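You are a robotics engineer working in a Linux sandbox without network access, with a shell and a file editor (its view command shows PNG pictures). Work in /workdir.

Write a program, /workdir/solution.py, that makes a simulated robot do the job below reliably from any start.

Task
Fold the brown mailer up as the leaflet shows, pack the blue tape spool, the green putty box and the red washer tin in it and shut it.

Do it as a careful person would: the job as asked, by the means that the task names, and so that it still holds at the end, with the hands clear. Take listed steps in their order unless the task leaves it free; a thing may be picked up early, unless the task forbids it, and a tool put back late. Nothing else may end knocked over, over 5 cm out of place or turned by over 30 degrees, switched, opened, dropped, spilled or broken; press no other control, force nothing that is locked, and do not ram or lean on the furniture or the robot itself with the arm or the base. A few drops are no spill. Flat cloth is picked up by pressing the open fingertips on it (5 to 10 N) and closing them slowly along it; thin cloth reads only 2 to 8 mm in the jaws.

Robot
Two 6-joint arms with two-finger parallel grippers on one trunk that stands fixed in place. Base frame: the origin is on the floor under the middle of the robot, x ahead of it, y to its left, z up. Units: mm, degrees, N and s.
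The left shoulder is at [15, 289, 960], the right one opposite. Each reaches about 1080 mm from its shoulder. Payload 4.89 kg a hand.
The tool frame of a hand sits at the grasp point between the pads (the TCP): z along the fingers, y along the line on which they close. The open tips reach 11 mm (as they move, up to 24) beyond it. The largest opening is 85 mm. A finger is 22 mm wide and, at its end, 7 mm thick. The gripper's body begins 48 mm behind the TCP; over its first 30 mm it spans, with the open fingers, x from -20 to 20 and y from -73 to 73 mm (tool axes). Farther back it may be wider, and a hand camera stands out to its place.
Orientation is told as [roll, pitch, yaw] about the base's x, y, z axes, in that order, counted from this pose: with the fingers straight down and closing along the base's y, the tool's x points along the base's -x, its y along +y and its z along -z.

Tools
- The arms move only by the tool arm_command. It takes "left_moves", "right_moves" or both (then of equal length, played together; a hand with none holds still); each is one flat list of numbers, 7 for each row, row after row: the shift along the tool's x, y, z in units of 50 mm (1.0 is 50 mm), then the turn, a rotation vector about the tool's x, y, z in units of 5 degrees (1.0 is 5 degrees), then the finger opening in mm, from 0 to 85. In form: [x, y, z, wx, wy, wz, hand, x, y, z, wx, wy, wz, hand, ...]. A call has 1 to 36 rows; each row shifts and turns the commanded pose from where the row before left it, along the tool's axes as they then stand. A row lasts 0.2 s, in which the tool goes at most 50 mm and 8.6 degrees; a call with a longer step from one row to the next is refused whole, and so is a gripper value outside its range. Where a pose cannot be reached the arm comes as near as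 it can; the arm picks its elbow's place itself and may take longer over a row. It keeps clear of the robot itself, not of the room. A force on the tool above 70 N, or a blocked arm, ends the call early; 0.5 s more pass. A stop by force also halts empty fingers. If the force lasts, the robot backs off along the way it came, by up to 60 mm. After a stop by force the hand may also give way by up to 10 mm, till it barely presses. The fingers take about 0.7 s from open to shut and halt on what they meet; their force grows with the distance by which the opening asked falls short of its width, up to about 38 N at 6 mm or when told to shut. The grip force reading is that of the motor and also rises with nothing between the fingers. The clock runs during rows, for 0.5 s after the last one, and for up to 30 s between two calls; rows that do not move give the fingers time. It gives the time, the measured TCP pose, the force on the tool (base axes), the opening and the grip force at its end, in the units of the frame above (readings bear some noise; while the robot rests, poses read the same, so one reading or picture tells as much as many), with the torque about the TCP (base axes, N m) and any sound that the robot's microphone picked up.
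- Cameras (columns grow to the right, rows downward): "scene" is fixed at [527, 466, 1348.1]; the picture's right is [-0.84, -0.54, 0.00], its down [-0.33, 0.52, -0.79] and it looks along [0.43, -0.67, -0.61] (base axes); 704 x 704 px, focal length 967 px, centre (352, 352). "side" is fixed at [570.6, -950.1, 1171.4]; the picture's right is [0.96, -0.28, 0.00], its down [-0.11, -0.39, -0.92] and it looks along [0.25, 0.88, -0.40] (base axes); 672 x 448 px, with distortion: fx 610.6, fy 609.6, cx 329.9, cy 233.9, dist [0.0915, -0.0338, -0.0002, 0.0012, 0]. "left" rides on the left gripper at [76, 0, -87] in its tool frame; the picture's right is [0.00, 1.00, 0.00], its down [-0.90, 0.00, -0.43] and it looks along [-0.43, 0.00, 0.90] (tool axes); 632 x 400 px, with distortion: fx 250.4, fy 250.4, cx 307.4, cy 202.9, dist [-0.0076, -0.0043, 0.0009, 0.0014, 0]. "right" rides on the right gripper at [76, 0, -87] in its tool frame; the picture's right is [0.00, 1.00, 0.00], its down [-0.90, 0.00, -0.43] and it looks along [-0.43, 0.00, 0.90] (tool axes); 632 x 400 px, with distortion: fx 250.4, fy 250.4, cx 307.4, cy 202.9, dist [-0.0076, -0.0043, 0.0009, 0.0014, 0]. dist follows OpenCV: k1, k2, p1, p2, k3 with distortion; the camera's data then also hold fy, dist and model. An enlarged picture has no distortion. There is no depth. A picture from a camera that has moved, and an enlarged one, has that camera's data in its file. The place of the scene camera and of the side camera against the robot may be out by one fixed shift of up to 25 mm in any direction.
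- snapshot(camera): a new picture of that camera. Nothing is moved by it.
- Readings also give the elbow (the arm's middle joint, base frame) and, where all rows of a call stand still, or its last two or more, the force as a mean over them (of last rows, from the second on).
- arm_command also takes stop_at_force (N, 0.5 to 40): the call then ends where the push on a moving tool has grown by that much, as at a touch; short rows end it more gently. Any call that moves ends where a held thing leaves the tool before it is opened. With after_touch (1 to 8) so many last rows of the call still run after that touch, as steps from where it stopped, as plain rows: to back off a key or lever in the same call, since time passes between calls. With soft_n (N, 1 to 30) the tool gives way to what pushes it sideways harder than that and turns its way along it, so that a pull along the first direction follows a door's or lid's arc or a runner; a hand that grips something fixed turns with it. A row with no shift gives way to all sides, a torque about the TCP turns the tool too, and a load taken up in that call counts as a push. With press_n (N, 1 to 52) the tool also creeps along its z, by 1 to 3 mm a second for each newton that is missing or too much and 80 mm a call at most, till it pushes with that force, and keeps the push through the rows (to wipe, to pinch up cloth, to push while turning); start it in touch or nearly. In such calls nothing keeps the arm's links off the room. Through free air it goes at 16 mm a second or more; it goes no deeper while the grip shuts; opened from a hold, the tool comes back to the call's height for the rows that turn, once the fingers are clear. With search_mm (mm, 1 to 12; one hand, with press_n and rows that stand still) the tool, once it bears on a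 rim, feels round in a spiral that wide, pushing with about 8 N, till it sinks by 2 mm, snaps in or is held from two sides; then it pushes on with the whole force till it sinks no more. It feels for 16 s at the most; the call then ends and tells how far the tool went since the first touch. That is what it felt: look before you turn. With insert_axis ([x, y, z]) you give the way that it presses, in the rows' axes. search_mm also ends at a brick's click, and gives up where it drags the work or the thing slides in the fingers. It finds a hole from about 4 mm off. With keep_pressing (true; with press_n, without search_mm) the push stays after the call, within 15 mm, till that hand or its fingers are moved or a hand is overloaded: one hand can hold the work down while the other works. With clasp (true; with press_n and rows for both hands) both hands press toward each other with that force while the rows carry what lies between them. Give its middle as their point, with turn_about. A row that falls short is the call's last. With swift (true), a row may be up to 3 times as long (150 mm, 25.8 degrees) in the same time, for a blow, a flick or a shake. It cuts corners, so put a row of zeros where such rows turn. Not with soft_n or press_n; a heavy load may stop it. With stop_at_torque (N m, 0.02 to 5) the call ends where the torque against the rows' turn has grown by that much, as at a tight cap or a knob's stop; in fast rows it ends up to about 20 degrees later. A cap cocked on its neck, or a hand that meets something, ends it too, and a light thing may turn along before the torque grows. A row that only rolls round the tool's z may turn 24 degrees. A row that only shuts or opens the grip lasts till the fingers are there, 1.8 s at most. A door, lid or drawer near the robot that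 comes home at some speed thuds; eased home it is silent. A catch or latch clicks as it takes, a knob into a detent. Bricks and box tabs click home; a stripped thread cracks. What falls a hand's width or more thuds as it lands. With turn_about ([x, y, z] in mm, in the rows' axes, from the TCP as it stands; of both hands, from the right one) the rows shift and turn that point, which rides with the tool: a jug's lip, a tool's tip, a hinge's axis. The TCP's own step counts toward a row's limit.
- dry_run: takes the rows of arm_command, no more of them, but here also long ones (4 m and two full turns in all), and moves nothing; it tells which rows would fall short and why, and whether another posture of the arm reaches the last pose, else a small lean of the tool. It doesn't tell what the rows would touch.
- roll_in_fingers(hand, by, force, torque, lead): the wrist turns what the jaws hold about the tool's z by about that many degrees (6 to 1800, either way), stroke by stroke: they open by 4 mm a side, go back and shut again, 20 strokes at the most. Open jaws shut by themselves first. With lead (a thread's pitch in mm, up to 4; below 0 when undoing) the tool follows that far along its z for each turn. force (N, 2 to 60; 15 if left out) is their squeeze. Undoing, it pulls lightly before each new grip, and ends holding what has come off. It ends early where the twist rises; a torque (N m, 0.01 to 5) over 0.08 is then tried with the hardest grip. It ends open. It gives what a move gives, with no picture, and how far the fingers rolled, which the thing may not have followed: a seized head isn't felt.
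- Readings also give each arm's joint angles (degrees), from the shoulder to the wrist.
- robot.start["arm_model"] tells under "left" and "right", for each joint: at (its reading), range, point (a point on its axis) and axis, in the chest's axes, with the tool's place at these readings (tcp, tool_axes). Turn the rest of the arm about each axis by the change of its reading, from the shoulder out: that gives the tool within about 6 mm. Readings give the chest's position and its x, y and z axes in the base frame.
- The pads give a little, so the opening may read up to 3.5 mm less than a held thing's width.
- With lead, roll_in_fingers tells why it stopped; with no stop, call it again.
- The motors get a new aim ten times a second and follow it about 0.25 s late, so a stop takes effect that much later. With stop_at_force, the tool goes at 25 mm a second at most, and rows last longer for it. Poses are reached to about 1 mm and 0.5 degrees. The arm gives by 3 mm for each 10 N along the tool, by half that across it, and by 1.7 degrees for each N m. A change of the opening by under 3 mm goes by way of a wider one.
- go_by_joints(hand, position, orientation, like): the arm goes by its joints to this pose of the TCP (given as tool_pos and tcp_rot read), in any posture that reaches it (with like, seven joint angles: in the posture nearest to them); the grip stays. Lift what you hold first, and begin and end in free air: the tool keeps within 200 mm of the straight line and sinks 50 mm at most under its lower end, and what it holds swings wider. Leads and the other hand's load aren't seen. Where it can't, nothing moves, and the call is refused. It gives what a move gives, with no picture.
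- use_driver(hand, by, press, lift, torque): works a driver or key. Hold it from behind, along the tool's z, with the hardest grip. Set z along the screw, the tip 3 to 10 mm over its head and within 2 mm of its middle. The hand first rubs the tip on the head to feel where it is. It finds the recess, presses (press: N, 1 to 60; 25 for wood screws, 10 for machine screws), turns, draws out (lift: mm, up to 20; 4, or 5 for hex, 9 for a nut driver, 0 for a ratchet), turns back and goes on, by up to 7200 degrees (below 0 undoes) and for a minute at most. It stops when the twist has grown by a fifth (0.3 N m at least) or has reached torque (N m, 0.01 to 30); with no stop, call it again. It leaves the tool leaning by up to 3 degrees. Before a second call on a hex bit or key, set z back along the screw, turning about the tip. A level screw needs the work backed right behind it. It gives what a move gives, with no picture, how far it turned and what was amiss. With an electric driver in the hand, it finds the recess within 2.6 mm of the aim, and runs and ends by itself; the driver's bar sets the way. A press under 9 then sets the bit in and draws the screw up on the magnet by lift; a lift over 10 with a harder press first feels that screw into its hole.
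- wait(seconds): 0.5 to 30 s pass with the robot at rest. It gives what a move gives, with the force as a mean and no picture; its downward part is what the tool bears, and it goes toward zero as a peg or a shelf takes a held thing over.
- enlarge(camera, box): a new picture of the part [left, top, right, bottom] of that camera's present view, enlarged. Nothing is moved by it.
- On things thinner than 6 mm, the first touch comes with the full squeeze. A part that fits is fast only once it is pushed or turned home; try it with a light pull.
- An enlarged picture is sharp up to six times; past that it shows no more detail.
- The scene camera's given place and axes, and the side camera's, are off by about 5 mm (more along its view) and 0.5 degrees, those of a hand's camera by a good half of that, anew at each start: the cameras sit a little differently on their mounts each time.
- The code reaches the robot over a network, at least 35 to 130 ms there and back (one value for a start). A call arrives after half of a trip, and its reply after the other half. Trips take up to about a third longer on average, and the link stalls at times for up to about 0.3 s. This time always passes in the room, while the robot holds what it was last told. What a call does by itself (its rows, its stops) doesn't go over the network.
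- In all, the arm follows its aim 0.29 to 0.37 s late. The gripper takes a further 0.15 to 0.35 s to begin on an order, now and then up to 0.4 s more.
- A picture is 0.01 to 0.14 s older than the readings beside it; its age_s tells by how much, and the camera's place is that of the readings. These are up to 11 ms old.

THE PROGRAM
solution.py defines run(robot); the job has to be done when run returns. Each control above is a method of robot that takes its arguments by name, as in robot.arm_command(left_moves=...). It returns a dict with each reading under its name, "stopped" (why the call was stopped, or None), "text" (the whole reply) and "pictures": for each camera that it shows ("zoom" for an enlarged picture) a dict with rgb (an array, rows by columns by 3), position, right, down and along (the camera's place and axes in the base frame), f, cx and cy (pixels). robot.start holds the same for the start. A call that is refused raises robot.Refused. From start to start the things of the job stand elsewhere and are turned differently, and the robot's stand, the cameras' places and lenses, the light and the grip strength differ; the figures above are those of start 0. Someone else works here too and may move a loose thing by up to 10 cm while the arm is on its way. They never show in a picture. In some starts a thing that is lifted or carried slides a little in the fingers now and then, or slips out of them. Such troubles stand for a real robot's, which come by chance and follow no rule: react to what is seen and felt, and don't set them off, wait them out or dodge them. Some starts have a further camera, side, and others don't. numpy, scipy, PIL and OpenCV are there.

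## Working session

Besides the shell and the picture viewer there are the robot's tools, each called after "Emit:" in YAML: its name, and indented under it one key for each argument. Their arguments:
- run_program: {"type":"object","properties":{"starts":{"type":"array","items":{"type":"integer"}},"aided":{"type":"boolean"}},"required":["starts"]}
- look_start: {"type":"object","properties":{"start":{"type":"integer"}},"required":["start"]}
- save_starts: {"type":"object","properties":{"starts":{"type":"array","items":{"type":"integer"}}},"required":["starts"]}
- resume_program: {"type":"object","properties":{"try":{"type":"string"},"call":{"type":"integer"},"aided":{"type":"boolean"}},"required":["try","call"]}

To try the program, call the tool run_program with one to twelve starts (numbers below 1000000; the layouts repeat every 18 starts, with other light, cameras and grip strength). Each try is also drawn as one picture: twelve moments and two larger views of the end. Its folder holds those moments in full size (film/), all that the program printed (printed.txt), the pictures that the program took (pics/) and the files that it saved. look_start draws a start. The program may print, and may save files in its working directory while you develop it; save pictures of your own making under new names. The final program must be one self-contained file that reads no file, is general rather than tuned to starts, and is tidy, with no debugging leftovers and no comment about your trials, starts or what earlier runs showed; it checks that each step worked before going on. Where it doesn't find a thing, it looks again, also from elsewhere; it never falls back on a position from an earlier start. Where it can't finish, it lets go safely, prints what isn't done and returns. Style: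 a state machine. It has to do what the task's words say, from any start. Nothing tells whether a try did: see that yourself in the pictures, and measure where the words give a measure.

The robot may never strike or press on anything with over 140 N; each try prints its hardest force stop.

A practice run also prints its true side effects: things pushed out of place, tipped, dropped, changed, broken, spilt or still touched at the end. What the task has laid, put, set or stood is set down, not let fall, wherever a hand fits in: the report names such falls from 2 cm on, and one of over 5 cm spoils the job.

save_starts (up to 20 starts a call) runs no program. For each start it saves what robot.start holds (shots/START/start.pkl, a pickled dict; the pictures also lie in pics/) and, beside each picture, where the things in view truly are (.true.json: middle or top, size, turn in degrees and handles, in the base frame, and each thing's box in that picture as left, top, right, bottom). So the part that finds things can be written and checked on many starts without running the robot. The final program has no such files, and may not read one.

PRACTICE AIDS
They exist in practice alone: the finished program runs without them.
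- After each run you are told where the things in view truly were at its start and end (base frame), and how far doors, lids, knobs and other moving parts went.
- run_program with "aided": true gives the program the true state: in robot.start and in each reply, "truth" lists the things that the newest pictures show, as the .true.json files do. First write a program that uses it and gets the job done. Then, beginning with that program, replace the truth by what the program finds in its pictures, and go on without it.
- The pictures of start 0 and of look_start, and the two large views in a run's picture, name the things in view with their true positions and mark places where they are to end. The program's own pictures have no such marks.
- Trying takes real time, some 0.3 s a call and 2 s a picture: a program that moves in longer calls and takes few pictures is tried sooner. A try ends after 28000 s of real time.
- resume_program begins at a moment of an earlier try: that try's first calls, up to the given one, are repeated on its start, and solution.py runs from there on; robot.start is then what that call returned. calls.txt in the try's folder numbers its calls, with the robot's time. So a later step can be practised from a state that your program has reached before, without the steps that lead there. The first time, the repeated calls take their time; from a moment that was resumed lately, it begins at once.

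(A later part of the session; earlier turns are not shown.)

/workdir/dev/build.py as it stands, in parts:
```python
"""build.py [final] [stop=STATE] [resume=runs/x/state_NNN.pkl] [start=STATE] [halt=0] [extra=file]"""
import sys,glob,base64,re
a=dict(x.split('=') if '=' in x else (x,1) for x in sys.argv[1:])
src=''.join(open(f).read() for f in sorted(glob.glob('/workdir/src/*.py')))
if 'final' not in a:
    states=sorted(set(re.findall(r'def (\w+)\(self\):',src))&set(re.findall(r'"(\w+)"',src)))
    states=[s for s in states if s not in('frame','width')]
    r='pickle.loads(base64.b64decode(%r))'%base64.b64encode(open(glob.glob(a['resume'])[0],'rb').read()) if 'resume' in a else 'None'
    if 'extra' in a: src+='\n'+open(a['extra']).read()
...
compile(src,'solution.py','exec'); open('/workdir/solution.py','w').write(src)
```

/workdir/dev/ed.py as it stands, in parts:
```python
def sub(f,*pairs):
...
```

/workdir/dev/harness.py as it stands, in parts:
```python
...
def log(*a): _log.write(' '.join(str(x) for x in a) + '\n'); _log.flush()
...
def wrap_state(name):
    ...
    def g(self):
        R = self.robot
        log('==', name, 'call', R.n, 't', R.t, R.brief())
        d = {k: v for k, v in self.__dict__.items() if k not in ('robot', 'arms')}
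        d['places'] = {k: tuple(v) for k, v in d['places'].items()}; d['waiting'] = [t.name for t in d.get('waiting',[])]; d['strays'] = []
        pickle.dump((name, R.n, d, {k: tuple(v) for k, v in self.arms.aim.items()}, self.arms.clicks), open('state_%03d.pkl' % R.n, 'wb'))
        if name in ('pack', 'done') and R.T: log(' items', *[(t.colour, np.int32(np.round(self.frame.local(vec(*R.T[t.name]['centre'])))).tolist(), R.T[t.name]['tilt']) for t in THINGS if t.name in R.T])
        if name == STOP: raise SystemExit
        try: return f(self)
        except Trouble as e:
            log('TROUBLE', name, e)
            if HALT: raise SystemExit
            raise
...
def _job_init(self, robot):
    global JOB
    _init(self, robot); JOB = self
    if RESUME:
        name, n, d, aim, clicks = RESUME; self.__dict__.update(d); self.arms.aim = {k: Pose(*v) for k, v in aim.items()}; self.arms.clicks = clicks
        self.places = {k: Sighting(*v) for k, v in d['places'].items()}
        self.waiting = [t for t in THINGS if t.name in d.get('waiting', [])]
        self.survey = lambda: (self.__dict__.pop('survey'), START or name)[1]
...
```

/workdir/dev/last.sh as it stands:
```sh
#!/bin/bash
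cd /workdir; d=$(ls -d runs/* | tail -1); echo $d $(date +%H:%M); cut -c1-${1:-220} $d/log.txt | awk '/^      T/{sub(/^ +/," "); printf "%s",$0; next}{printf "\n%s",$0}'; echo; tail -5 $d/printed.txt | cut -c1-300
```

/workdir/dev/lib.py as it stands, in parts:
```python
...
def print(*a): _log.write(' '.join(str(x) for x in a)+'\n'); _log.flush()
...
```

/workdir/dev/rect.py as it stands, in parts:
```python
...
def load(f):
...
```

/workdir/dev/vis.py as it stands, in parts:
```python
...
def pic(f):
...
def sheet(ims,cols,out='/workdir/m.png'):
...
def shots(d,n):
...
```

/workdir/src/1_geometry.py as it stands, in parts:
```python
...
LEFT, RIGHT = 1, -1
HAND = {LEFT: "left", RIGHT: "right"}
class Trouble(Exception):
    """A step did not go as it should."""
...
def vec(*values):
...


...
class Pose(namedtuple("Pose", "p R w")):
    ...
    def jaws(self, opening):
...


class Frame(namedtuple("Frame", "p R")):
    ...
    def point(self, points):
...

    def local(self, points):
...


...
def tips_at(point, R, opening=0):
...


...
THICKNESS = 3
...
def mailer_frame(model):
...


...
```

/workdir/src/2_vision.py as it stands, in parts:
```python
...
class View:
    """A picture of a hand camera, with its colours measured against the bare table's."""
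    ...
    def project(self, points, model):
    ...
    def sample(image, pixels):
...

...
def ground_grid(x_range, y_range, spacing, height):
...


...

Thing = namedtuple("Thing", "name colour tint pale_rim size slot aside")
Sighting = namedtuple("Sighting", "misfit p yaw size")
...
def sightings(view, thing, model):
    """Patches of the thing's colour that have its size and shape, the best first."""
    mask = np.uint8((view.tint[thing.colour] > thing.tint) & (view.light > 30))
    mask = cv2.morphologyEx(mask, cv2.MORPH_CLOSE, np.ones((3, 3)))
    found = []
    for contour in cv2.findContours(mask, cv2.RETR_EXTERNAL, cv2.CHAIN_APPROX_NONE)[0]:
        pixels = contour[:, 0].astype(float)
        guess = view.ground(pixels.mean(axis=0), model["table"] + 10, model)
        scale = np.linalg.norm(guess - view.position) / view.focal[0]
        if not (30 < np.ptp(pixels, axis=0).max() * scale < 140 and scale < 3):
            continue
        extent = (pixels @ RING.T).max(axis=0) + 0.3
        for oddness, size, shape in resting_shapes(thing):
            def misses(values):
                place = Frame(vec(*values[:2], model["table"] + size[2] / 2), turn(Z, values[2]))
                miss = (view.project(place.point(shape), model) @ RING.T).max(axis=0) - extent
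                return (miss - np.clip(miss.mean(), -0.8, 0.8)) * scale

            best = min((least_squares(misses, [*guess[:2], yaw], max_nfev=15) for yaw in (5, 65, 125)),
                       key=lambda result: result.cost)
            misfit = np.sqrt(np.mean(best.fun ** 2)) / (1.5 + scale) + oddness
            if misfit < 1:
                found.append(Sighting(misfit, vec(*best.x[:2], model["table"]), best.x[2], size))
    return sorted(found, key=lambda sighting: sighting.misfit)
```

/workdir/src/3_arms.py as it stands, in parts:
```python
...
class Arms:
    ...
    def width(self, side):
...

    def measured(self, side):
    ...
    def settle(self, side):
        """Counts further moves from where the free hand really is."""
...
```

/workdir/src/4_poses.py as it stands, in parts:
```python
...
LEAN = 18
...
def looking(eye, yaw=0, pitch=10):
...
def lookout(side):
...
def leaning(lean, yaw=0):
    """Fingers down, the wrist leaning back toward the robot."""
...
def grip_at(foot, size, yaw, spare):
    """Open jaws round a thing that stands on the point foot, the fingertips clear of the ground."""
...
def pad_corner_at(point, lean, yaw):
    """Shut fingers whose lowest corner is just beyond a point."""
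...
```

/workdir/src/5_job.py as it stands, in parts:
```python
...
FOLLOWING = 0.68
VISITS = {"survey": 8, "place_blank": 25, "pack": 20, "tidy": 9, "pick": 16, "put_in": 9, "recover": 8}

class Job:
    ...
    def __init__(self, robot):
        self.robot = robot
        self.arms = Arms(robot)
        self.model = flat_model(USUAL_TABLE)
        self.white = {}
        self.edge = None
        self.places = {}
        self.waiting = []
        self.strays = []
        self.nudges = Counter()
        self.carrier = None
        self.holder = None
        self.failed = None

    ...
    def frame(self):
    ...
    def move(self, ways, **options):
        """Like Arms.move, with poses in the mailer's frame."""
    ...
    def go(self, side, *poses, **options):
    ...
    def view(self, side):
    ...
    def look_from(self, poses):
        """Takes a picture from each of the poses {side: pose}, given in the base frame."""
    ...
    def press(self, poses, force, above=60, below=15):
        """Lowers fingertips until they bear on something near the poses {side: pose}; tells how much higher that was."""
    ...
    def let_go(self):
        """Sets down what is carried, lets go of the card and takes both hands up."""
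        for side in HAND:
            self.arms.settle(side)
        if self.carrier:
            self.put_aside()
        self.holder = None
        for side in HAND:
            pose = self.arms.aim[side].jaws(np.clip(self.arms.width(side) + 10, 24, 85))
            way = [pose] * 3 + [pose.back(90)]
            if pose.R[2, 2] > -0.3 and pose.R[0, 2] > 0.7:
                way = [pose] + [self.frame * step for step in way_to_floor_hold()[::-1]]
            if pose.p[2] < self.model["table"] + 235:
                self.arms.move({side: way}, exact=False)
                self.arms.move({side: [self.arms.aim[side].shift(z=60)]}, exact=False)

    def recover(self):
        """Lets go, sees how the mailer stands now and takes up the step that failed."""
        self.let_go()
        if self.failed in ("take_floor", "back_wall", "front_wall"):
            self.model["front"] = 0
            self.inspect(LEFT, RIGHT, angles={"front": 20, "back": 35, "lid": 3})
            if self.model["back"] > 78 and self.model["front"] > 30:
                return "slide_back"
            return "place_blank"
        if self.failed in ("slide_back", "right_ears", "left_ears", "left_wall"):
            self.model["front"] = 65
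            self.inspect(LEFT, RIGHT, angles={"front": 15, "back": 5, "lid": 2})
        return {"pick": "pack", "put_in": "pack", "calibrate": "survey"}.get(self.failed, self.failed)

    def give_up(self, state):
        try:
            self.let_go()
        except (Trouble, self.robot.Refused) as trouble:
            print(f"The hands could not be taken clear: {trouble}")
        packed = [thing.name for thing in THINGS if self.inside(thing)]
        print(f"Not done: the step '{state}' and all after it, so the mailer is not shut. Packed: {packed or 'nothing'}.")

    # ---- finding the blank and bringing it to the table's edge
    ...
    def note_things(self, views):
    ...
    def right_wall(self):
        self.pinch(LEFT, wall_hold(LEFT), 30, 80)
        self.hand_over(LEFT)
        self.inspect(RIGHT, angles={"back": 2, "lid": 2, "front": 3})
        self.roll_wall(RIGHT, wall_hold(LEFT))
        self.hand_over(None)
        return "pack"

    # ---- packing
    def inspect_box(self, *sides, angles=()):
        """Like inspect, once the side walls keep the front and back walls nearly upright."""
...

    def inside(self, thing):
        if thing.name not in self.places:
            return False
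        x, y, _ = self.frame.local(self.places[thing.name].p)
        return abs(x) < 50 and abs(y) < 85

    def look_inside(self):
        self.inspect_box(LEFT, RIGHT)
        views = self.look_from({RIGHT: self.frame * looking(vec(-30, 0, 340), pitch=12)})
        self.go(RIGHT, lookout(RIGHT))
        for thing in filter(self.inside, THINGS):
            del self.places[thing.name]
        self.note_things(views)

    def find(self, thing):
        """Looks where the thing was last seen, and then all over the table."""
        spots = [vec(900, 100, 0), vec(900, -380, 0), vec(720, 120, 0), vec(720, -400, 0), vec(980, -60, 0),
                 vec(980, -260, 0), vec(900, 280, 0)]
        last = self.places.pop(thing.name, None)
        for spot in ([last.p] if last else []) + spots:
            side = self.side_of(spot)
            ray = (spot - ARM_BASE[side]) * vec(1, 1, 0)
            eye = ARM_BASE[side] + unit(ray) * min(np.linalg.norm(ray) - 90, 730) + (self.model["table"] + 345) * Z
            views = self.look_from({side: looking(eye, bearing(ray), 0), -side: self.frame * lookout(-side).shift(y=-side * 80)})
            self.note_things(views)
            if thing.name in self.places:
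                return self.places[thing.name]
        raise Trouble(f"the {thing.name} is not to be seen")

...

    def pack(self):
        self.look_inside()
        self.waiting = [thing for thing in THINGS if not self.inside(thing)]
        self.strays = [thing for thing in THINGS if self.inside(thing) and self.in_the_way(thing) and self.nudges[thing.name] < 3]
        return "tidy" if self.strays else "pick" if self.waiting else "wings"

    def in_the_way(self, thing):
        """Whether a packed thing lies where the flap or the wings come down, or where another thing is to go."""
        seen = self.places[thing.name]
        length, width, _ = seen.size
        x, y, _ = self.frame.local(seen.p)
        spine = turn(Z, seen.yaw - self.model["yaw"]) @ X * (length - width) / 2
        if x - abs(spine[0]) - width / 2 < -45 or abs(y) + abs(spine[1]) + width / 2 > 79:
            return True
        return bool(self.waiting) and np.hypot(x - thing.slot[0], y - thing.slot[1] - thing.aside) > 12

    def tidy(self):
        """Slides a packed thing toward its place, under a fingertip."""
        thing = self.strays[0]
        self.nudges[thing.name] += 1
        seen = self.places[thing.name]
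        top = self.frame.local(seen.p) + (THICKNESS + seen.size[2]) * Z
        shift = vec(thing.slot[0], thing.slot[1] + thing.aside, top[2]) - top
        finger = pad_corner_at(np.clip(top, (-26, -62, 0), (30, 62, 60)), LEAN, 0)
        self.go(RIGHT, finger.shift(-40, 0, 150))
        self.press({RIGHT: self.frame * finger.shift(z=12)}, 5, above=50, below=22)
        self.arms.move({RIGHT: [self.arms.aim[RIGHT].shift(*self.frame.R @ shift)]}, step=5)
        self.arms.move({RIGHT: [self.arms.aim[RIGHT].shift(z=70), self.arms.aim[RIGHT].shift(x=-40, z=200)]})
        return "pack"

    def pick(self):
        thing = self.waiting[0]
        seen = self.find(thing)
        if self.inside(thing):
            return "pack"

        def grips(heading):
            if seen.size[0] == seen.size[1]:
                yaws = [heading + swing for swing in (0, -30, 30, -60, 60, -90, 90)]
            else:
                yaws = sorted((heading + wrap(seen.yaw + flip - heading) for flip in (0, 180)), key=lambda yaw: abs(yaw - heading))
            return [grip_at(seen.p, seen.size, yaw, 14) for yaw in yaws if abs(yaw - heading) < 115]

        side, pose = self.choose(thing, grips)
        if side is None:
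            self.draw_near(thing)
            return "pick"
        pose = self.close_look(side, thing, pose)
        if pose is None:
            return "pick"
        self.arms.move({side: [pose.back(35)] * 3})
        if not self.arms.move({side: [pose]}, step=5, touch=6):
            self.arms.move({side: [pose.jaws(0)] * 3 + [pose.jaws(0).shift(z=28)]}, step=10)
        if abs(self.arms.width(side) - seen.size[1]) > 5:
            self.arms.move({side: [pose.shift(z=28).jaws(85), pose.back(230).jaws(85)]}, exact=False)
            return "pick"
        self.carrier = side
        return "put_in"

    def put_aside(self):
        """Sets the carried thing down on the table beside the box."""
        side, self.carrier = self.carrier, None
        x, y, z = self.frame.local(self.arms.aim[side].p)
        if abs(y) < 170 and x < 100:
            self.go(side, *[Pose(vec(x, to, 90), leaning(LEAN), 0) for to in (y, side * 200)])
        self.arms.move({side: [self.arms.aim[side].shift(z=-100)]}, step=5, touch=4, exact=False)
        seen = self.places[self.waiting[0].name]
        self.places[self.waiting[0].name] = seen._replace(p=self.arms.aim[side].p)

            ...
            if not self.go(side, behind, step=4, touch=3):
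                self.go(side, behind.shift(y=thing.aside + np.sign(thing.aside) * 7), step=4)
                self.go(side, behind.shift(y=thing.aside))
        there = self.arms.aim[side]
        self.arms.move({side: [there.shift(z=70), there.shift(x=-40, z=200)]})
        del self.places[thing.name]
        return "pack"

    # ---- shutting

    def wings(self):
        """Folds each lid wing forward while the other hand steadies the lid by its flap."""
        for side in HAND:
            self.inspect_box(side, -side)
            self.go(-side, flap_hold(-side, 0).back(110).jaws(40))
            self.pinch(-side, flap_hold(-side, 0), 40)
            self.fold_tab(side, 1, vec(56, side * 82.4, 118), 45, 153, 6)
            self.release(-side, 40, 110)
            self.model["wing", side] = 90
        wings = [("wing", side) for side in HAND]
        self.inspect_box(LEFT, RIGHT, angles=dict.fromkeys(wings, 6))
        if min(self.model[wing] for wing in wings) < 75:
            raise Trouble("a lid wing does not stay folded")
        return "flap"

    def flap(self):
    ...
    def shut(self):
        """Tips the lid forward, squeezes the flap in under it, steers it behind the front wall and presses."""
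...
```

View /workdir/runs/044_start32/film.png

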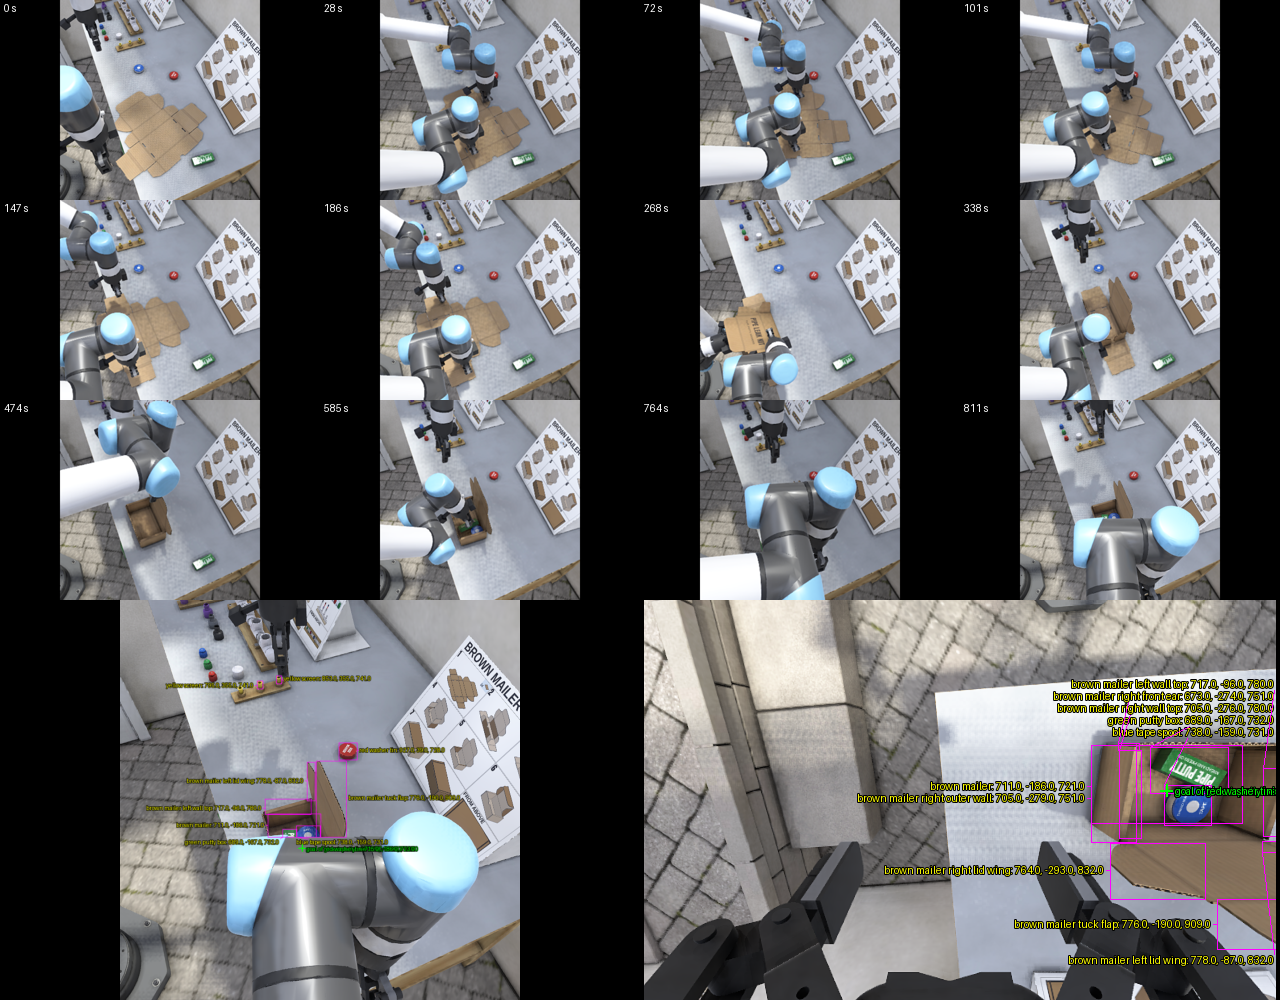

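```bash
cd /workdir && ls runs/044_start32/pics | grep -E "^(27|28|29)" | grep png | tr '\n' ' '; for s in 19 20 24 27 30 31 35; do echo "--- $s"; grep -E "^(==|TROUBLE| items)" runs/044_start$s/log.txt | awk '/^==/{printf "%s@%s ",$2,$4; next} {print ""; print}' | sed 's/place_blank/pb/g' | cut -c1-400 | grep -vE "^$" | tail -12 | cut -c1-220; echo; done; cat dev/vis.py
```

```text
272_right.png 275_left.png 276_right.png 279_left.png 295_left.png 296_right.png 298_right.png --- 19
survey@0 feel_edge@3 pb@8 pb@17 pb@26 calibrate@26 take_floor@45 back_wall@50 front_wall@61 slide_back@64 right_ears@65 left_ears@75 left_wall@89 right_wall@112 pack@139 
 items ('blue', [302, 143, 8], 0) ('green', [249, -300, 9], 0) ('red', [181, 285, 8], 0)
pick@145 pick@175 put_in@184 pack@194 
 items ('blue', [23, 45, 11], 0) ('green', [249, -298, 9], 0) ('red', [177, 286, 8], 0)
pick@200 put_in@209 pack@219 
 items ('blue', [23, 44, 11], 0) ('green', [3, -56, 12], 0) ('red', [177, 287, 8], 0)
pick@225 put_in@234 pack@240 
 items ('blue', [22, 45, 11], 0) ('green', [2, -55, 12], 0) ('red', [-19, 1, 11], 0)
wings@246 flap@269 shut@280 end@606.7 

--- 20
survey@0 feel_edge@3 pb@7 pb@16 pb@25 pb@34 calibrate@34 take_floor@53 back_wall@58 front_wall@69 slide_back@72 right_ears@73 left_ears@83 left_wall@97 right_wall@120 pack@146 
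 items ('blue', [193, 289, 8], 0) ('green', [225, -281, 9], 0) ('red', [181, 105, 8], 0)
pick@152 put_in@161 pack@171 
 items ('blue', [26, 44, 11], 0) ('green', [224, -281, 9], 0) ('red', [180, 105, 8], 0)
pick@177 put_in@186 pack@196 
 items ('blue', [26, 43, 11], 0) ('green', [5, -58, 12], 0) ('red', [180, 105, 8], 0)
pick@202 put_in@211 pack@217 
 items ('blue', [25, 44, 11], 0) ('green', [3, -57, 12], 0) ('red', [-16, 1, 11], 0)
wings@223 flap@246 shut@257 end@614.8 

--- 24
survey@0 feel_edge@3 pb@8 pb@17 pb@26 calibrate@26 take_floor@45 back_wall@50 front_wall@61 slide_back@64 right_ears@65 left_ears@75 left_wall@89 right_wall@112 pack@138 
 items ('blue', [185, 323, 8], 0) ('green', [137, -274, 9], 0) ('red', [268, 175, 8], 0)
pick@144 put_in@153 pack@163 
 items ('blue', [28, 44, 11], 0) ('green', [136, -274, 9], 0) ('red', [265, 176, 8], 0)
pick@169 put_in@178 pack@188 
 items ('blue', [28, 43, 11], 0) ('green', [5, -58, 12], 0) ('red', [265, 176, 8], 0)
pick@194 put_in@203 pack@209 
 items ('blue', [28, 44, 11], 0) ('green', [5, -57, 12], 0) ('red', [-15, 0, 11], 0)
wings@215 flap@238 shut@249 end@592.1 

--- 27
survey@0 feel_edge@3 pb@8 pb@17 pb@26 pb@35 calibrate@35 take_floor@54 back_wall@59 front_wall@70 slide_back@73 right_ears@74 left_ears@84 left_wall@98 right_wall@122 pack@148 
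 items ('blue', [302, 338, 8], 0) ('green', [181, -200, 9], 0) ('red', [230, 167, 8], 0)
pick@154 pick@164 pick@194 put_in@203 pack@207 
 items ('blue', [24, 172, 8], 0) ('green', [181, -199, 9], 0) ('red', [228, 168, 8], 0)
pick@213 put_in@222 pack@232 
 items ('blue', [23, 43, 11], 0) ('green', [181, -200, 9], 0) ('red', [228, 168, 8], 0)
pick@238 put_in@247 pack@257 
 items ('blue', [23, 43, 11], 0) ('green', [3, -56, 12], 0) ('red', [228, 168, 8], 0)
pick@263 put_in@272 pack@278 
 items ('blue', [22, 44, 11], 0) ('green', [3, -55, 12], 0) ('red', [-18, 0, 11], 0)
wings@284 flap@307 shut@318 end@658.5 

--- 30
survey@0 feel_edge@3 pb@8 pb@17 pb@26 calibrate@26 take_floor@45 back_wall@50 front_wall@61 slide_back@64 right_ears@65 left_ears@75 left_wall@89 right_wall@112 pack@138 
 items ('blue', [30, 309, 8], 0) ('green', [346, -244, 9], 0) ('red', [187, 229, 8], 0)
pick@144 put_in@153 pack@163 
 items ('blue', [27, 44, 11], 0) ('green', [346, -243, 9], 0) ('red', [186, 230, 8], 0)
pick@169 put_in@178 pack@188 
 items ('blue', [26, 45, 11], 0) ('green', [7, -56, 12], 0) ('red', [186, 230, 8], 0)
pick@194 put_in@203 pack@209 
 items ('blue', [26, 45, 11], 0) ('green', [7, -56, 12], 0) ('red', [-18, 0, 11], 0)
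wings@215 flap@238 shut@249 end@585.6 

--- 31
survey@0 feel_edge@3 pb@7 pb@16 pb@25 pb@34 pb@43 pb@52 calibrate@52 take_floor@71 back_wall@76 front_wall@87 slide_back@90 right_ears@91 left_ears@101 left_wall@115 right_wall@138 pack@167 
 items ('blue', [59, 275, 8], 0) ('green', [347, -193, 9], 0) ('red', [279, 176, 8], 0)
pick@173 put_in@182 pack@192 
 items ('blue', [23, 43, 11], 0) ('green', [347, -194, 9], 0) ('red', [281, 175, 8], 0)
pick@198 put_in@207 pack@217 
 items ('blue', [24, 43, 11], 0) ('green', [3, -55, 12], 0) ('red', [281, 176, 8], 0)
pick@223 pick@253 put_in@262 pack@268 
 items ('blue', [24, 44, 11], 0) ('green', [3, -54, 12], 0) ('red', [-20, 1, 11], 0)
wings@274 flap@297 shut@308 end@639.2 

--- 35
survey@0 feel_edge@3 pb@7 pb@16 pb@25 pb@34 calibrate@34 take_floor@53 back_wall@58 front_wall@69 slide_back@72 right_ears@73 left_ears@83 left_wall@97 right_wall@122 pack@149 
 items ('blue', [231, 155, 8], 0) ('green', [206, -231, 9], 0) ('red', [111, 319, 8], 0)
pick@155 put_in@164 pack@174 
 items ('blue', [23, 45, 11], 0) ('green', [206, -230, 9], 0) ('red', [110, 320, 8], 0)
pick@180 put_in@189 pack@199 
 items ('blue', [24, 44, 11], 0) ('green', [5, -57, 12], 0) ('red', [111, 319, 8], 0)
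pick@205 put_in@214 pack@220 
 items ('blue', [23, 45, 11], 0) ('green', [5, -56, 12], 0) ('red', [-17, 2, 11], 0)
wings@226 flap@249 shut@260 end@594.4 

import json,glob,sys,time,pickle
exec(''.join(open(f).read() for f in sorted(glob.glob('/workdir/src/[12]*.py'))))
np.set_printoptions(precision=1, suppress=True, linewidth=200)
def pic(f):
    c=json.load(open(f.replace('.png','.json'))); c['rgb']=cv2.imread(f)[:,:,::-1].copy(); return c
def truth(k):
    return {t['name']:t for f in glob.glob(f'/workdir/shots/{k%18}/pics/*.true.json') for t in json.load(open(f))['things']}
def overlay(p,view,model,s=2):
    im=cv2.resize(p['rgb'][:,:,::-1],None,fx=s,fy=s,interpolation=cv2.INTER_CUBIC)
    P=view.project(mailer_outline(model)[0],model)
    for q in P[1]: cv2.circle(im,tuple(np.int32((q+.5)*s)),0,(255,0,0),-1)
    face,idx,n,found,_=view.edge_matches(model,3)
    for q,r in zip(found,P[face,idx]): cv2.circle(im,tuple(np.int32((q+.5)*s)),1,(0,255,0) if np.linalg.norm(q-r)<1.5 else (0,0,255),-1)
    return im
def fitcase(d,n):
    model,spread,m,white,k,T=pickle.load(open(f'{d}/fit_{n:03d}.pkl','rb'))
    fs=shots(d,n)[-k:]
    ps=[pic(f) for f in fs]; vs=[View(p,s,model,white[s]) for p,f in zip(ps,fs) for s in [LEFT if 'left' in f.split('/')[-1] else RIGHT]]
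    return ps,vs,model,spread,m,T
def sheet(ims,cols,out='/workdir/m.png'):
    while len(ims)%cols: ims.append(ims[0]*0)
    cv2.imwrite(out,np.vstack([np.hstack(ims[i:i+cols]) for i in range(0,len(ims),cols)]))
def shots(d,n):
    calls=[int(l.split()[0]) for l in open(d+'/calls.txt') if 'snapshot' in l]; fs=[f for f in sorted(glob.glob(d+'/pics/*.png')) if not f.split('/')[-1].startswith('000')]
    return [f for c,f in zip(calls[-len(fs):],fs) if c<=n]
```

```bash
cd /workdir && cat > dev/t20.py <<'E'
exec(open('/workdir/dev/vis.py').read())
d='runs/044_start32'
ims=[]
for n in (257,276,297,309,321,333,345,357):
    f=shots(d,n)[-1]; p=pic(f); im=p['rgb'][:,:,::-1][0:170,200:420]
    im=cv2.resize(im,None,fx=2,fy=2,interpolation=cv2.INTER_CUBIC); cv2.putText(im,str(n),(5,20),0,.7,(0,0,255),2); ims.append(im)
sheet(ims,3)
E
python3 dev/t20.py
```

```text
(no output)
```

View /workdir/m.png

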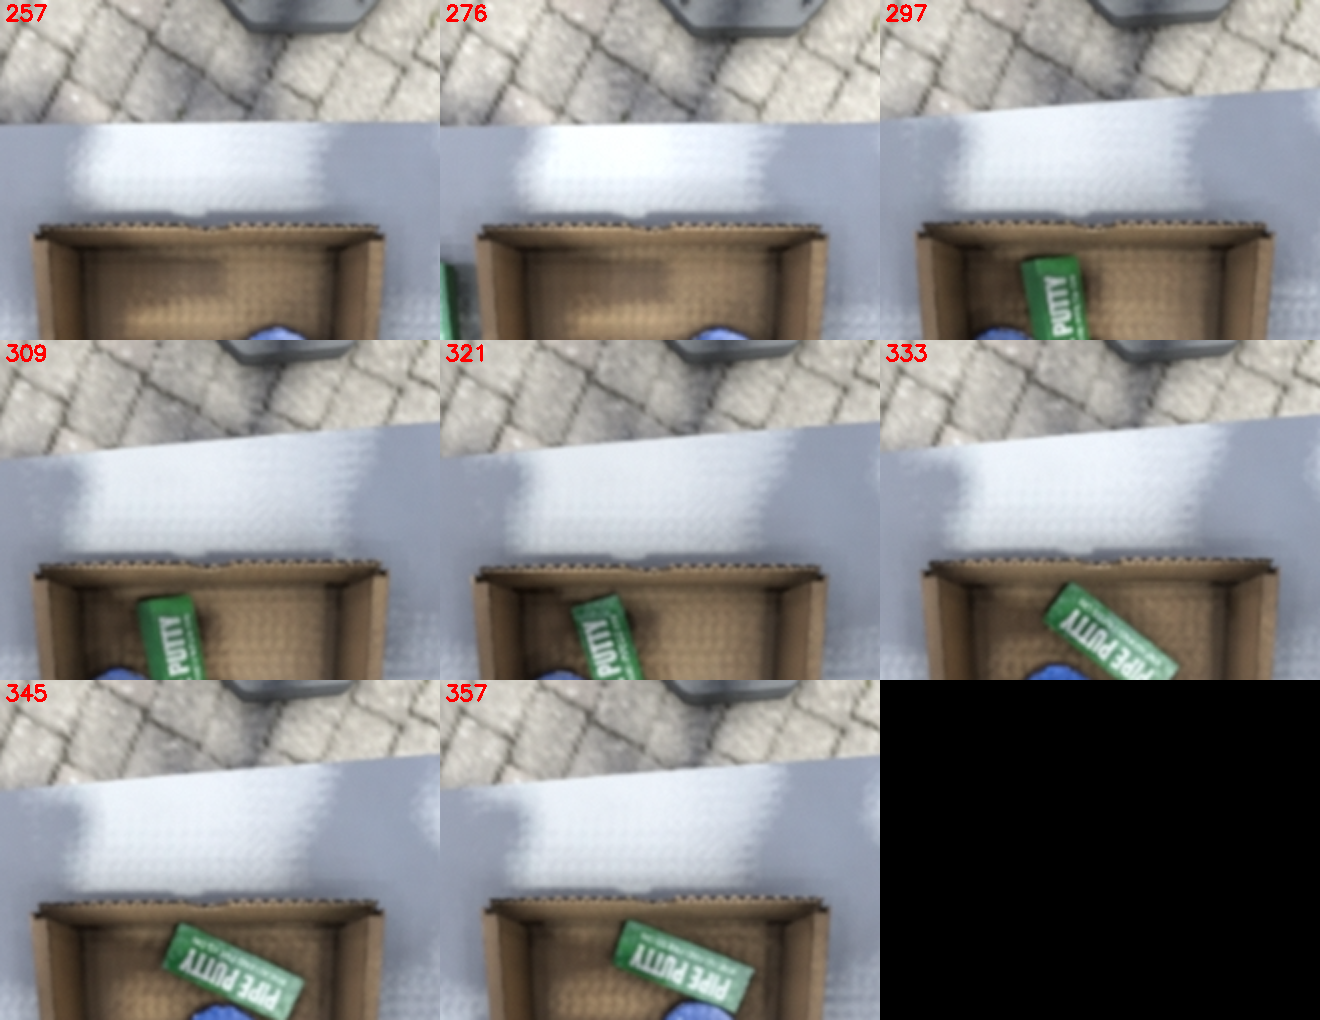

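```bash
cd /workdir && cat > dev/t21.py <<'E'
exec(open('/workdir/dev/vis.py').read())
import re
G=ground_grid((-50,52),(-84,85),1,19)
ims=[]
for d in sorted(glob.glob('runs/044_*')):
    packs=[int(m) for m in re.findall(r'== pack call (\d+)',open(d+'/log.txt').read())]
    packs=[packs[-1]] if '32' not in d else [292,304,316,328,352]
    for n in packs:
        model,spread,m,white,k,T=pickle.load(open(f'{d}/fit_{n+3:03d}.pkl','rb'))
        p=pic(shots(d,n+5)[-1]); v=View(p,RIGHT,m,white[RIGHT])
        px=v.project(mailer_frame(m).point(G),m)
        rgb=np.stack([v.sample(p['rgb'][...,i].astype(float),px) for i in (2,1,0)],-1).astype(np.uint8)
        t=np.stack([v.sample(v.tint[c],px) for c in ('blue','green','red')],-1)
        a=np.uint8((t>(0.25,0.18,0.5))*255); b=np.uint8((t>(0.06,0.04,0.62))*255)
        ims.append(cv2.resize(np.hstack([rgb,a,b]),None,fx=1.05,fy=1.05))
        print(d[-2:],n,[np.percentile(t[...,i],[5,50,90,97]).round(2).tolist() for i in range(3)])
sheet(ims,4)
E
python3 dev/t21.py
```

```text
19 240 [[-0.98, -0.52, 0.25, 0.42], [-0.79, -0.21, 0.12, 0.39], [-0.57, 0.2, 0.41, 1.08]]
20 217 [[-0.96, -0.47, 0.26, 0.47], [-0.82, -0.2, 0.12, 0.38], [-0.62, 0.2, 0.37, 1.16]]
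24 209 [[-0.94, -0.51, 0.25, 0.45], [-0.8, -0.22, 0.13, 0.36], [-0.56, 0.21, 0.42, 1.1]]
27 278 [[-0.94, -0.48, 0.23, 0.48], [-0.77, -0.21, 0.15, 0.4], [-0.65, 0.2, 0.4, 1.07]]
30 209 [[-0.91, -0.47, 0.26, 0.44], [-0.76, -0.21, 0.14, 0.39], [-0.6, 0.2, 0.39, 1.13]]
31 268 [[-0.87, -0.5, 0.25, 0.45], [-0.72, -0.22, 0.13, 0.37], [-0.58, 0.21, 0.42, 0.98]]
32 292 [[-0.61, -0.51, 0.15, 0.34], [-0.29, -0.21, 0.32, 0.52], [-0.57, 0.21, 0.24, 0.27]]
32 304 [[-0.6, -0.51, 0.16, 0.35], [-0.29, -0.21, 0.31, 0.5], [-0.56, 0.2, 0.24, 0.26]]
32 316 [[-0.6, -0.51, 0.18, 0.4], [-0.31, -0.21, 0.22, 0.4], [-0.5, 0.21, 0.25, 0.27]]
32 328 [[-0.61, -0.51, 0.26, 0.53], [-0.47, -0.22, 0.14, 0.3], [-0.78, 0.21, 0.25, 0.28]]
32 352 [[-0.59, -0.52, 0.17, 0.49], [-0.36, -0.22, 0.14, 0.27], [-0.59, 0.22, 0.25, 0.28]]
35 220 [[-0.9, -0.49, 0.26, 0.48], [-0.72, -0.21, 0.14, 0.41], [-0.67, 0.2, 0.4, 1.12]]
```

View /workdir/m.png

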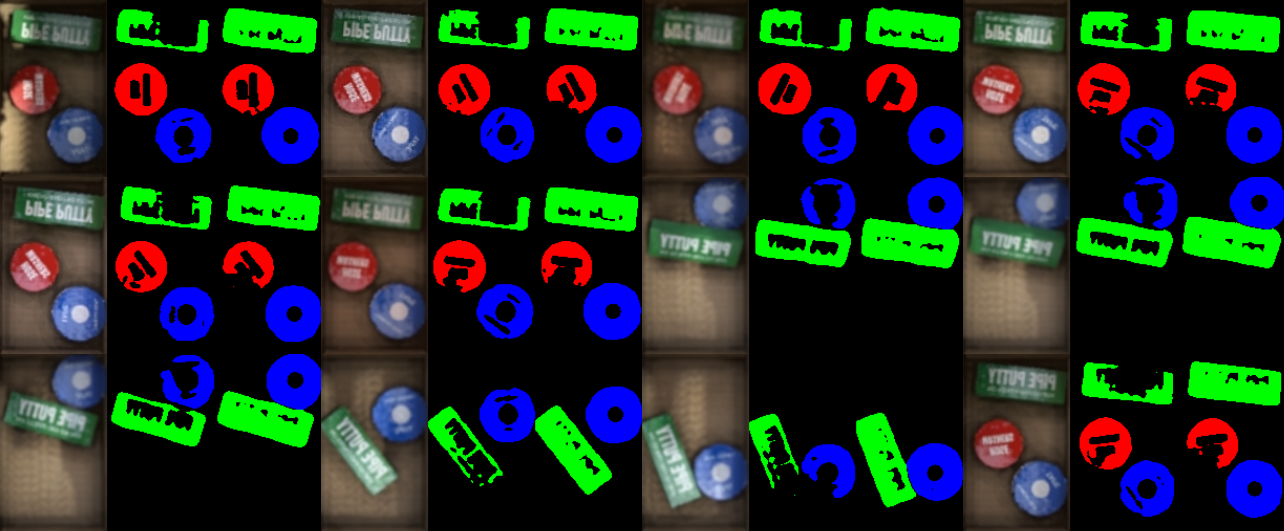

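```bash
cd /workdir && cat dev/ed.py && cat > /tmp/e1.py <<'E'
exec(open('/workdir/dev/ed.py').read())
sub('2_vision.py',
(('Thing = namedtuple','RING ='),'''Thing = namedtuple("Thing", "name colour tint tint_on_card pale_rim size slot aside")
Sighting = namedtuple("Sighting", "misfit p yaw size")

THINGS = (Thing("blue tape spool", "blue", 0.25, 0.08, True, (52, 52, 16), (21, 17), 29),
          Thing("green putty box", "green", 0.18, 0.05, False, (85, 30, 18), (3, -28), -27),
          Thing("red washer tin", "red", 0.5, 0.5, False, (46, 46, 16), (-17, 0), 0))
BOX_CELLS = ground_grid((-50, 52), (-84, 85), 1, 19)
'''),
('''    return sorted(found, key=lambda sighting: sighting.misfit)
''','''    return sorted(found, key=lambda sighting: sighting.misfit)


def contents(view, model):
    """For each thing that shows in the open box, which of the box's cells it covers."""
    pixels = view.project(mailer_frame(model).point(BOX_CELLS), model)
    found = {}
    for thing in THINGS:
        mask = np.uint8(view.sample(view.tint[thing.colour], pixels) > thing.tint_on_card)
        mask = cv2.morphologyEx(mask, cv2.MORPH_OPEN, np.ones((3, 3)))
        if mask.sum() > 150:
            found[thing] = cv2.fillConvexPoly(mask, cv2.convexHull(cv2.findNonZero(mask)), 1) > 0
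    return found


def footprint(size, x, y, margin=2):
    """The box's cells that a thing would cover at a spot."""
    along, across, _ = np.moveaxis(abs(BOX_CELLS - (x, y, 0)), 2, 0)
    if size[0] == size[1]:
        return np.hypot(along, across) < size[0] / 2 + margin
    return (along < size[0] / 2 + margin) & (across < size[1] / 2 + margin)
'''))
E
python3 /tmp/e1.py; sed -n '/^Thing = /,/^def resting/p' src/2_vision.py
```

```text
def sub(f,*pairs):
    f='/workdir/src/'+f; s=open(f).read()
    for a,b in pairs:
        if isinstance(a,tuple):
            assert s.count(a[0])==1,(f,a[0],s.count(a[0])); i=s.index(a[0]); j=s.index(a[1],i) if a[1] else len(s); s=s[:i]+b+s[j:]
        else:
            assert s.count(a)==1,(f,a,s.count(a)); s=s.replace(a,b)
    open(f,'w').write(s)
Thing = namedtuple("Thing", "name colour tint tint_on_card pale_rim size slot aside")
Sighting = namedtuple("Sighting", "misfit p yaw size")

THINGS = (Thing("blue tape spool", "blue", 0.25, 0.08, True, (52, 52, 16), (21, 17), 29),
          Thing("green putty box", "green", 0.18, 0.05, False, (85, 30, 18), (3, -28), -27),
          Thing("red washer tin", "red", 0.5, 0.5, False, (46, 46, 16), (-17, 0), 0))
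BOX_CELLS = ground_grid((-50, 52), (-84, 85), 1, 19)
RING = np.array([(cos(a), sin(a)) for a in range(0, 360, 15)])


def resting_shapes(thing):
```

```bash
cd /workdir && cat > /tmp/e2.py <<'E'
exec(open('/workdir/dev/ed.py').read())
sub('2_vision.py',('found[thing] = cv2','found[thing.name] = cv2'),
('''BOX_CELLS = ground_grid((-50, 52), (-84, 85), 1, 19)
''','''BOX_CELLS = ground_grid((-50, 52), (-84, 85), 1, 19)
KEPT_CLEAR = (BOX_CELLS[..., 0] < -45) | (abs(BOX_CELLS[..., 1]) > 79)
'''),
('''def footprint(''','''def union(masks):
    return np.any([np.zeros_like(KEPT_CLEAR), *masks.values()], axis=0)


def footprint('''))
sub('5_job.py',
('''        self.waiting = []
        self.strays = []
        self.nudges = Counter()
        self.carrier = None
''','''        self.packed = {}
        self.waiting = []
        self.strays = []
        self.nudges = Counter()
        self.put_back_once = set()
        self.carrier = None
        self.trail = []
'''),
('''            self.put_aside()
''','''            self.put_back()
'''),
('''{"pick": "pack", "put_in": "pack", "calibrate": "survey"}''','''{"pick": "pack", "put_in": "pack", "tidy": "pack", "calibrate": "survey"}'''),
('''        packed = [thing.name for thing in THINGS if self.inside(thing)]
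        print(f"Not done: the step '{state}' and all after it, so the mailer is not shut. Packed: {packed or 'nothing'}.")
''','''        packed = ", ".join(self.packed) or "nothing"
        print(f"Not done: the step '{state}' and all after it, so the mailer is not shut. Packed: {packed}.")
'''),
(('    def inside(self, thing):','    def find('),'''    def look_inside(self):
        """Sees what lies where in the box; a thing hidden under the others still counts as packed."""
        self.inspect_box(LEFT, RIGHT, angles={("wing", side): 6 for side in HAND})
        views = self.look_from({RIGHT: self.frame * looking(vec(-30, 0, 340), pitch=12)})
        self.go(RIGHT, lookout(RIGHT))
        self.note_things(views)
        seen = contents(views[0], self.model)
        hidden = {name: cells for name, cells in self.packed.items() if union(seen)[cells].mean() > 0.6}
        self.packed = {**hidden, **seen}

'''),
(('    def pack(self):','    def pick(self):'),'''    def pack(self):
        """Looks into the box and picks what is to be done next."""
        self.look_inside()
        self.waiting = [thing for thing in THINGS if thing.name not in self.packed]
        self.strays = [name for name, cells in self.packed.items()
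                       if np.sum(cells & KEPT_CLEAR) > 8 and self.nudges[name] < 3]
        if self.strays:
            return "tidy"
        if self.waiting:
            return "pick"
        return "wings" if min(self.model["wing", side] for side in HAND) < 75 else "flap"

    def tidy(self):
        """Slides a packed thing, under a fingertip, away from where the flap and the wings come down."""
        name = self.strays[0]
        self.nudges[name] += 1
        cells, astray = BOX_CELLS[self.packed[name]], BOX_CELLS[self.packed[name] & KEPT_CLEAR]
        shifts = np.clip(astray, (-40, -73, 0), (60, 73, 60)) - astray
        shift = 1.5 * (shifts.max(axis=0) + shifts.min(axis=0))
        spot = np.clip((2 * cells.mean(axis=0) + astray.mean(axis=0)) / 3, (-34, -62, 0), (30, 62, 60))
        finger = pad_corner_at(spot, LEAN, 0)
        self.go(RIGHT, finger.shift(-40, 0, 170))
        self.press({RIGHT: self.frame * finger.shift(z=14)}, 8, above=50, below=22)
        self.arms.move({RIGHT: [self.arms.aim[RIGHT].shift(*self.frame.R @ shift)]}, step=3)
        self.arms.move({RIGHT: [self.arms.aim[RIGHT].shift(z=70), self.arms.aim[RIGHT].shift(x=-40, z=200)]})
        return "pack"

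'''),
('''        if self.inside(thing):
            return "pack"

''','''
'''),
('''        self.carrier = side
        return "put_in"
''','''        self.carrier, self.trail = side, [self.arms.aim[side]]
        return "put_in"
'''),
(('    def put_aside(self):','    # ---- shutting'),'''    def put_back(self):
        """Takes the carried thing back the way it came and sets it down on the table."""
        side, self.carrier = self.carrier, None
        self.arms.move({side: self.trail[::-1]}, step=20, exact=False)
        self.arms.move({side: [self.trail[0].shift(z=-35)]}, step=3, touch=3, exact=False)

    def landing(self, thing, size):
        """The free spot nearest to the thing's slot that the hand can serve, else the best one on top of the others."""
        xs, ys = range(size[0] // 2 - 43, 50 - size[0] // 2, 3), range(size[1] // 2 - 45, 46 - size[1] // 2, 3)
        overlaps = {spot: np.sum(footprint(size, *spot) & union(self.packed))
                    for spot in [thing.slot] + [(x, y) for x in xs for y in ys]}
        free = [spot for spot in overlaps if not overlaps[spot]]
        if free:
            return min(free, key=lambda spot: np.hypot(*np.subtract(spot, thing.slot))), False
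        return max(overlaps, key=overlaps.get), True

    def put_in(self):
        """Carries the thing low round the lid, over the side wall, and sets it down in the box."""
        thing, side = self.waiting[0], self.carrier
        seen = self.places[thing.name]
        spot, on_top = self.landing(thing, seen.size)
        down = grip_at(vec(*spot, THICKNESS), seen.size, 0, 0).jaws(0)
        x, y, z = self.frame.local(self.arms.aim[side].p)
        for point in (vec(x, side * max(side * y, 215), z), vec(down.p[0], side * 215, z),
                      vec(down.p[0], side * 175, down.p[2] + 70), down.p + 70 * Z):
            self.go(side, down._replace(p=point), step=20)
            if self.arms.width(side) < seen.size[1] - 6:
                self.places[thing.name] = seen._replace(p=self.arms.aim[side].p)
                self.carrier = None
                self.arms.move({side: [self.arms.aim[side].shift(z=190).jaws(85)]}, exact=False)
                return "pack"
            self.trail.append(self.arms.aim[side])
        self.arms.settle(side)
        if not self.go(side, down.shift(z=25), step=5, touch=3):
            self.go(side, down.shift(z=-5), step=2, touch=3)
        height = self.frame.local(self.arms.measured(side).p)[2] - down.p[2]
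        if height > (26 if on_top or thing.name in self.put_back_once else 13):
            self.put_back_once.add(thing.name)
            raise Trouble(f"the {thing.name} does not go down into the box")
        self.carrier = None
        there = self.arms.aim[side].jaws(seen.size[1] + 7)
        self.arms.move({side: [there, there, there, there.shift(z=seen.size[2] + 8)]}, step=15)
        if thing.aside and spot == thing.slot and height < 6:
            self.make_room(side, thing, seen.size)
        there = self.arms.aim[side]
        self.arms.move({side: [there.shift(z=70), there.shift(x=-40, z=200)]})
        del self.places[thing.name]
        return "pack"

    def make_room(self, side, thing, size):
        """Pushes a thing from its slot toward the side wall, where the open hand would not fit."""
        x, y = thing.slot
        way = np.sign(thing.aside)
        if np.any(footprint(size, x, y + thing.aside) & union(self.packed)):
            return
        behind = tips_at(vec(x + 3, y - way * (size[1] / 2 + 19), THICKNESS + 8), leaning(LEAN))
        self.go(side, *[behind.shift(z=25)] * 4)
        if not self.go(side, behind, step=4, touch=3):
            self.go(side, behind.shift(y=thing.aside + way * 7), step=4)
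            self.go(side, behind.shift(y=thing.aside))

'''),
('''        wings = [("wing", side) for side in HAND]
        self.inspect_box(LEFT, RIGHT, angles=dict.fromkeys(wings, 6))
        if min(self.model[wing] for wing in wings) < 75:
            raise Trouble("a lid wing does not stay folded")
        return "flap"
''','''        return "pack"
'''))
E
python3 /tmp/e2.py; sed -i "s/d\['strays'\] = \[\]/d['strays'] = list(d['strays'])/; s/pickle.dump((name, R.n, d,/d['trail'] = [tuple(p) for p in d['trail']]; pickle.dump((name, R.n, d,/; s/        self.waiting = \[t for t in THINGS if t.name in d.get('waiting', \[\])\]/&; self.trail = [Pose(*p) for p in d.get('trail', [])]/" dev/harness.py; python3 dev/build.py resume=runs/044_start32/state_271.pkl halt=0; grep -n "inside(" src/5_job.py
```

```text
371:    def look_inside(self):
459:        self.look_inside()
```

```bash
cd /workdir && python3 dev/build.py halt=0 && python3 -m pyflakes solution.py 2>/dev/null | head
```

```text
(no output)
```

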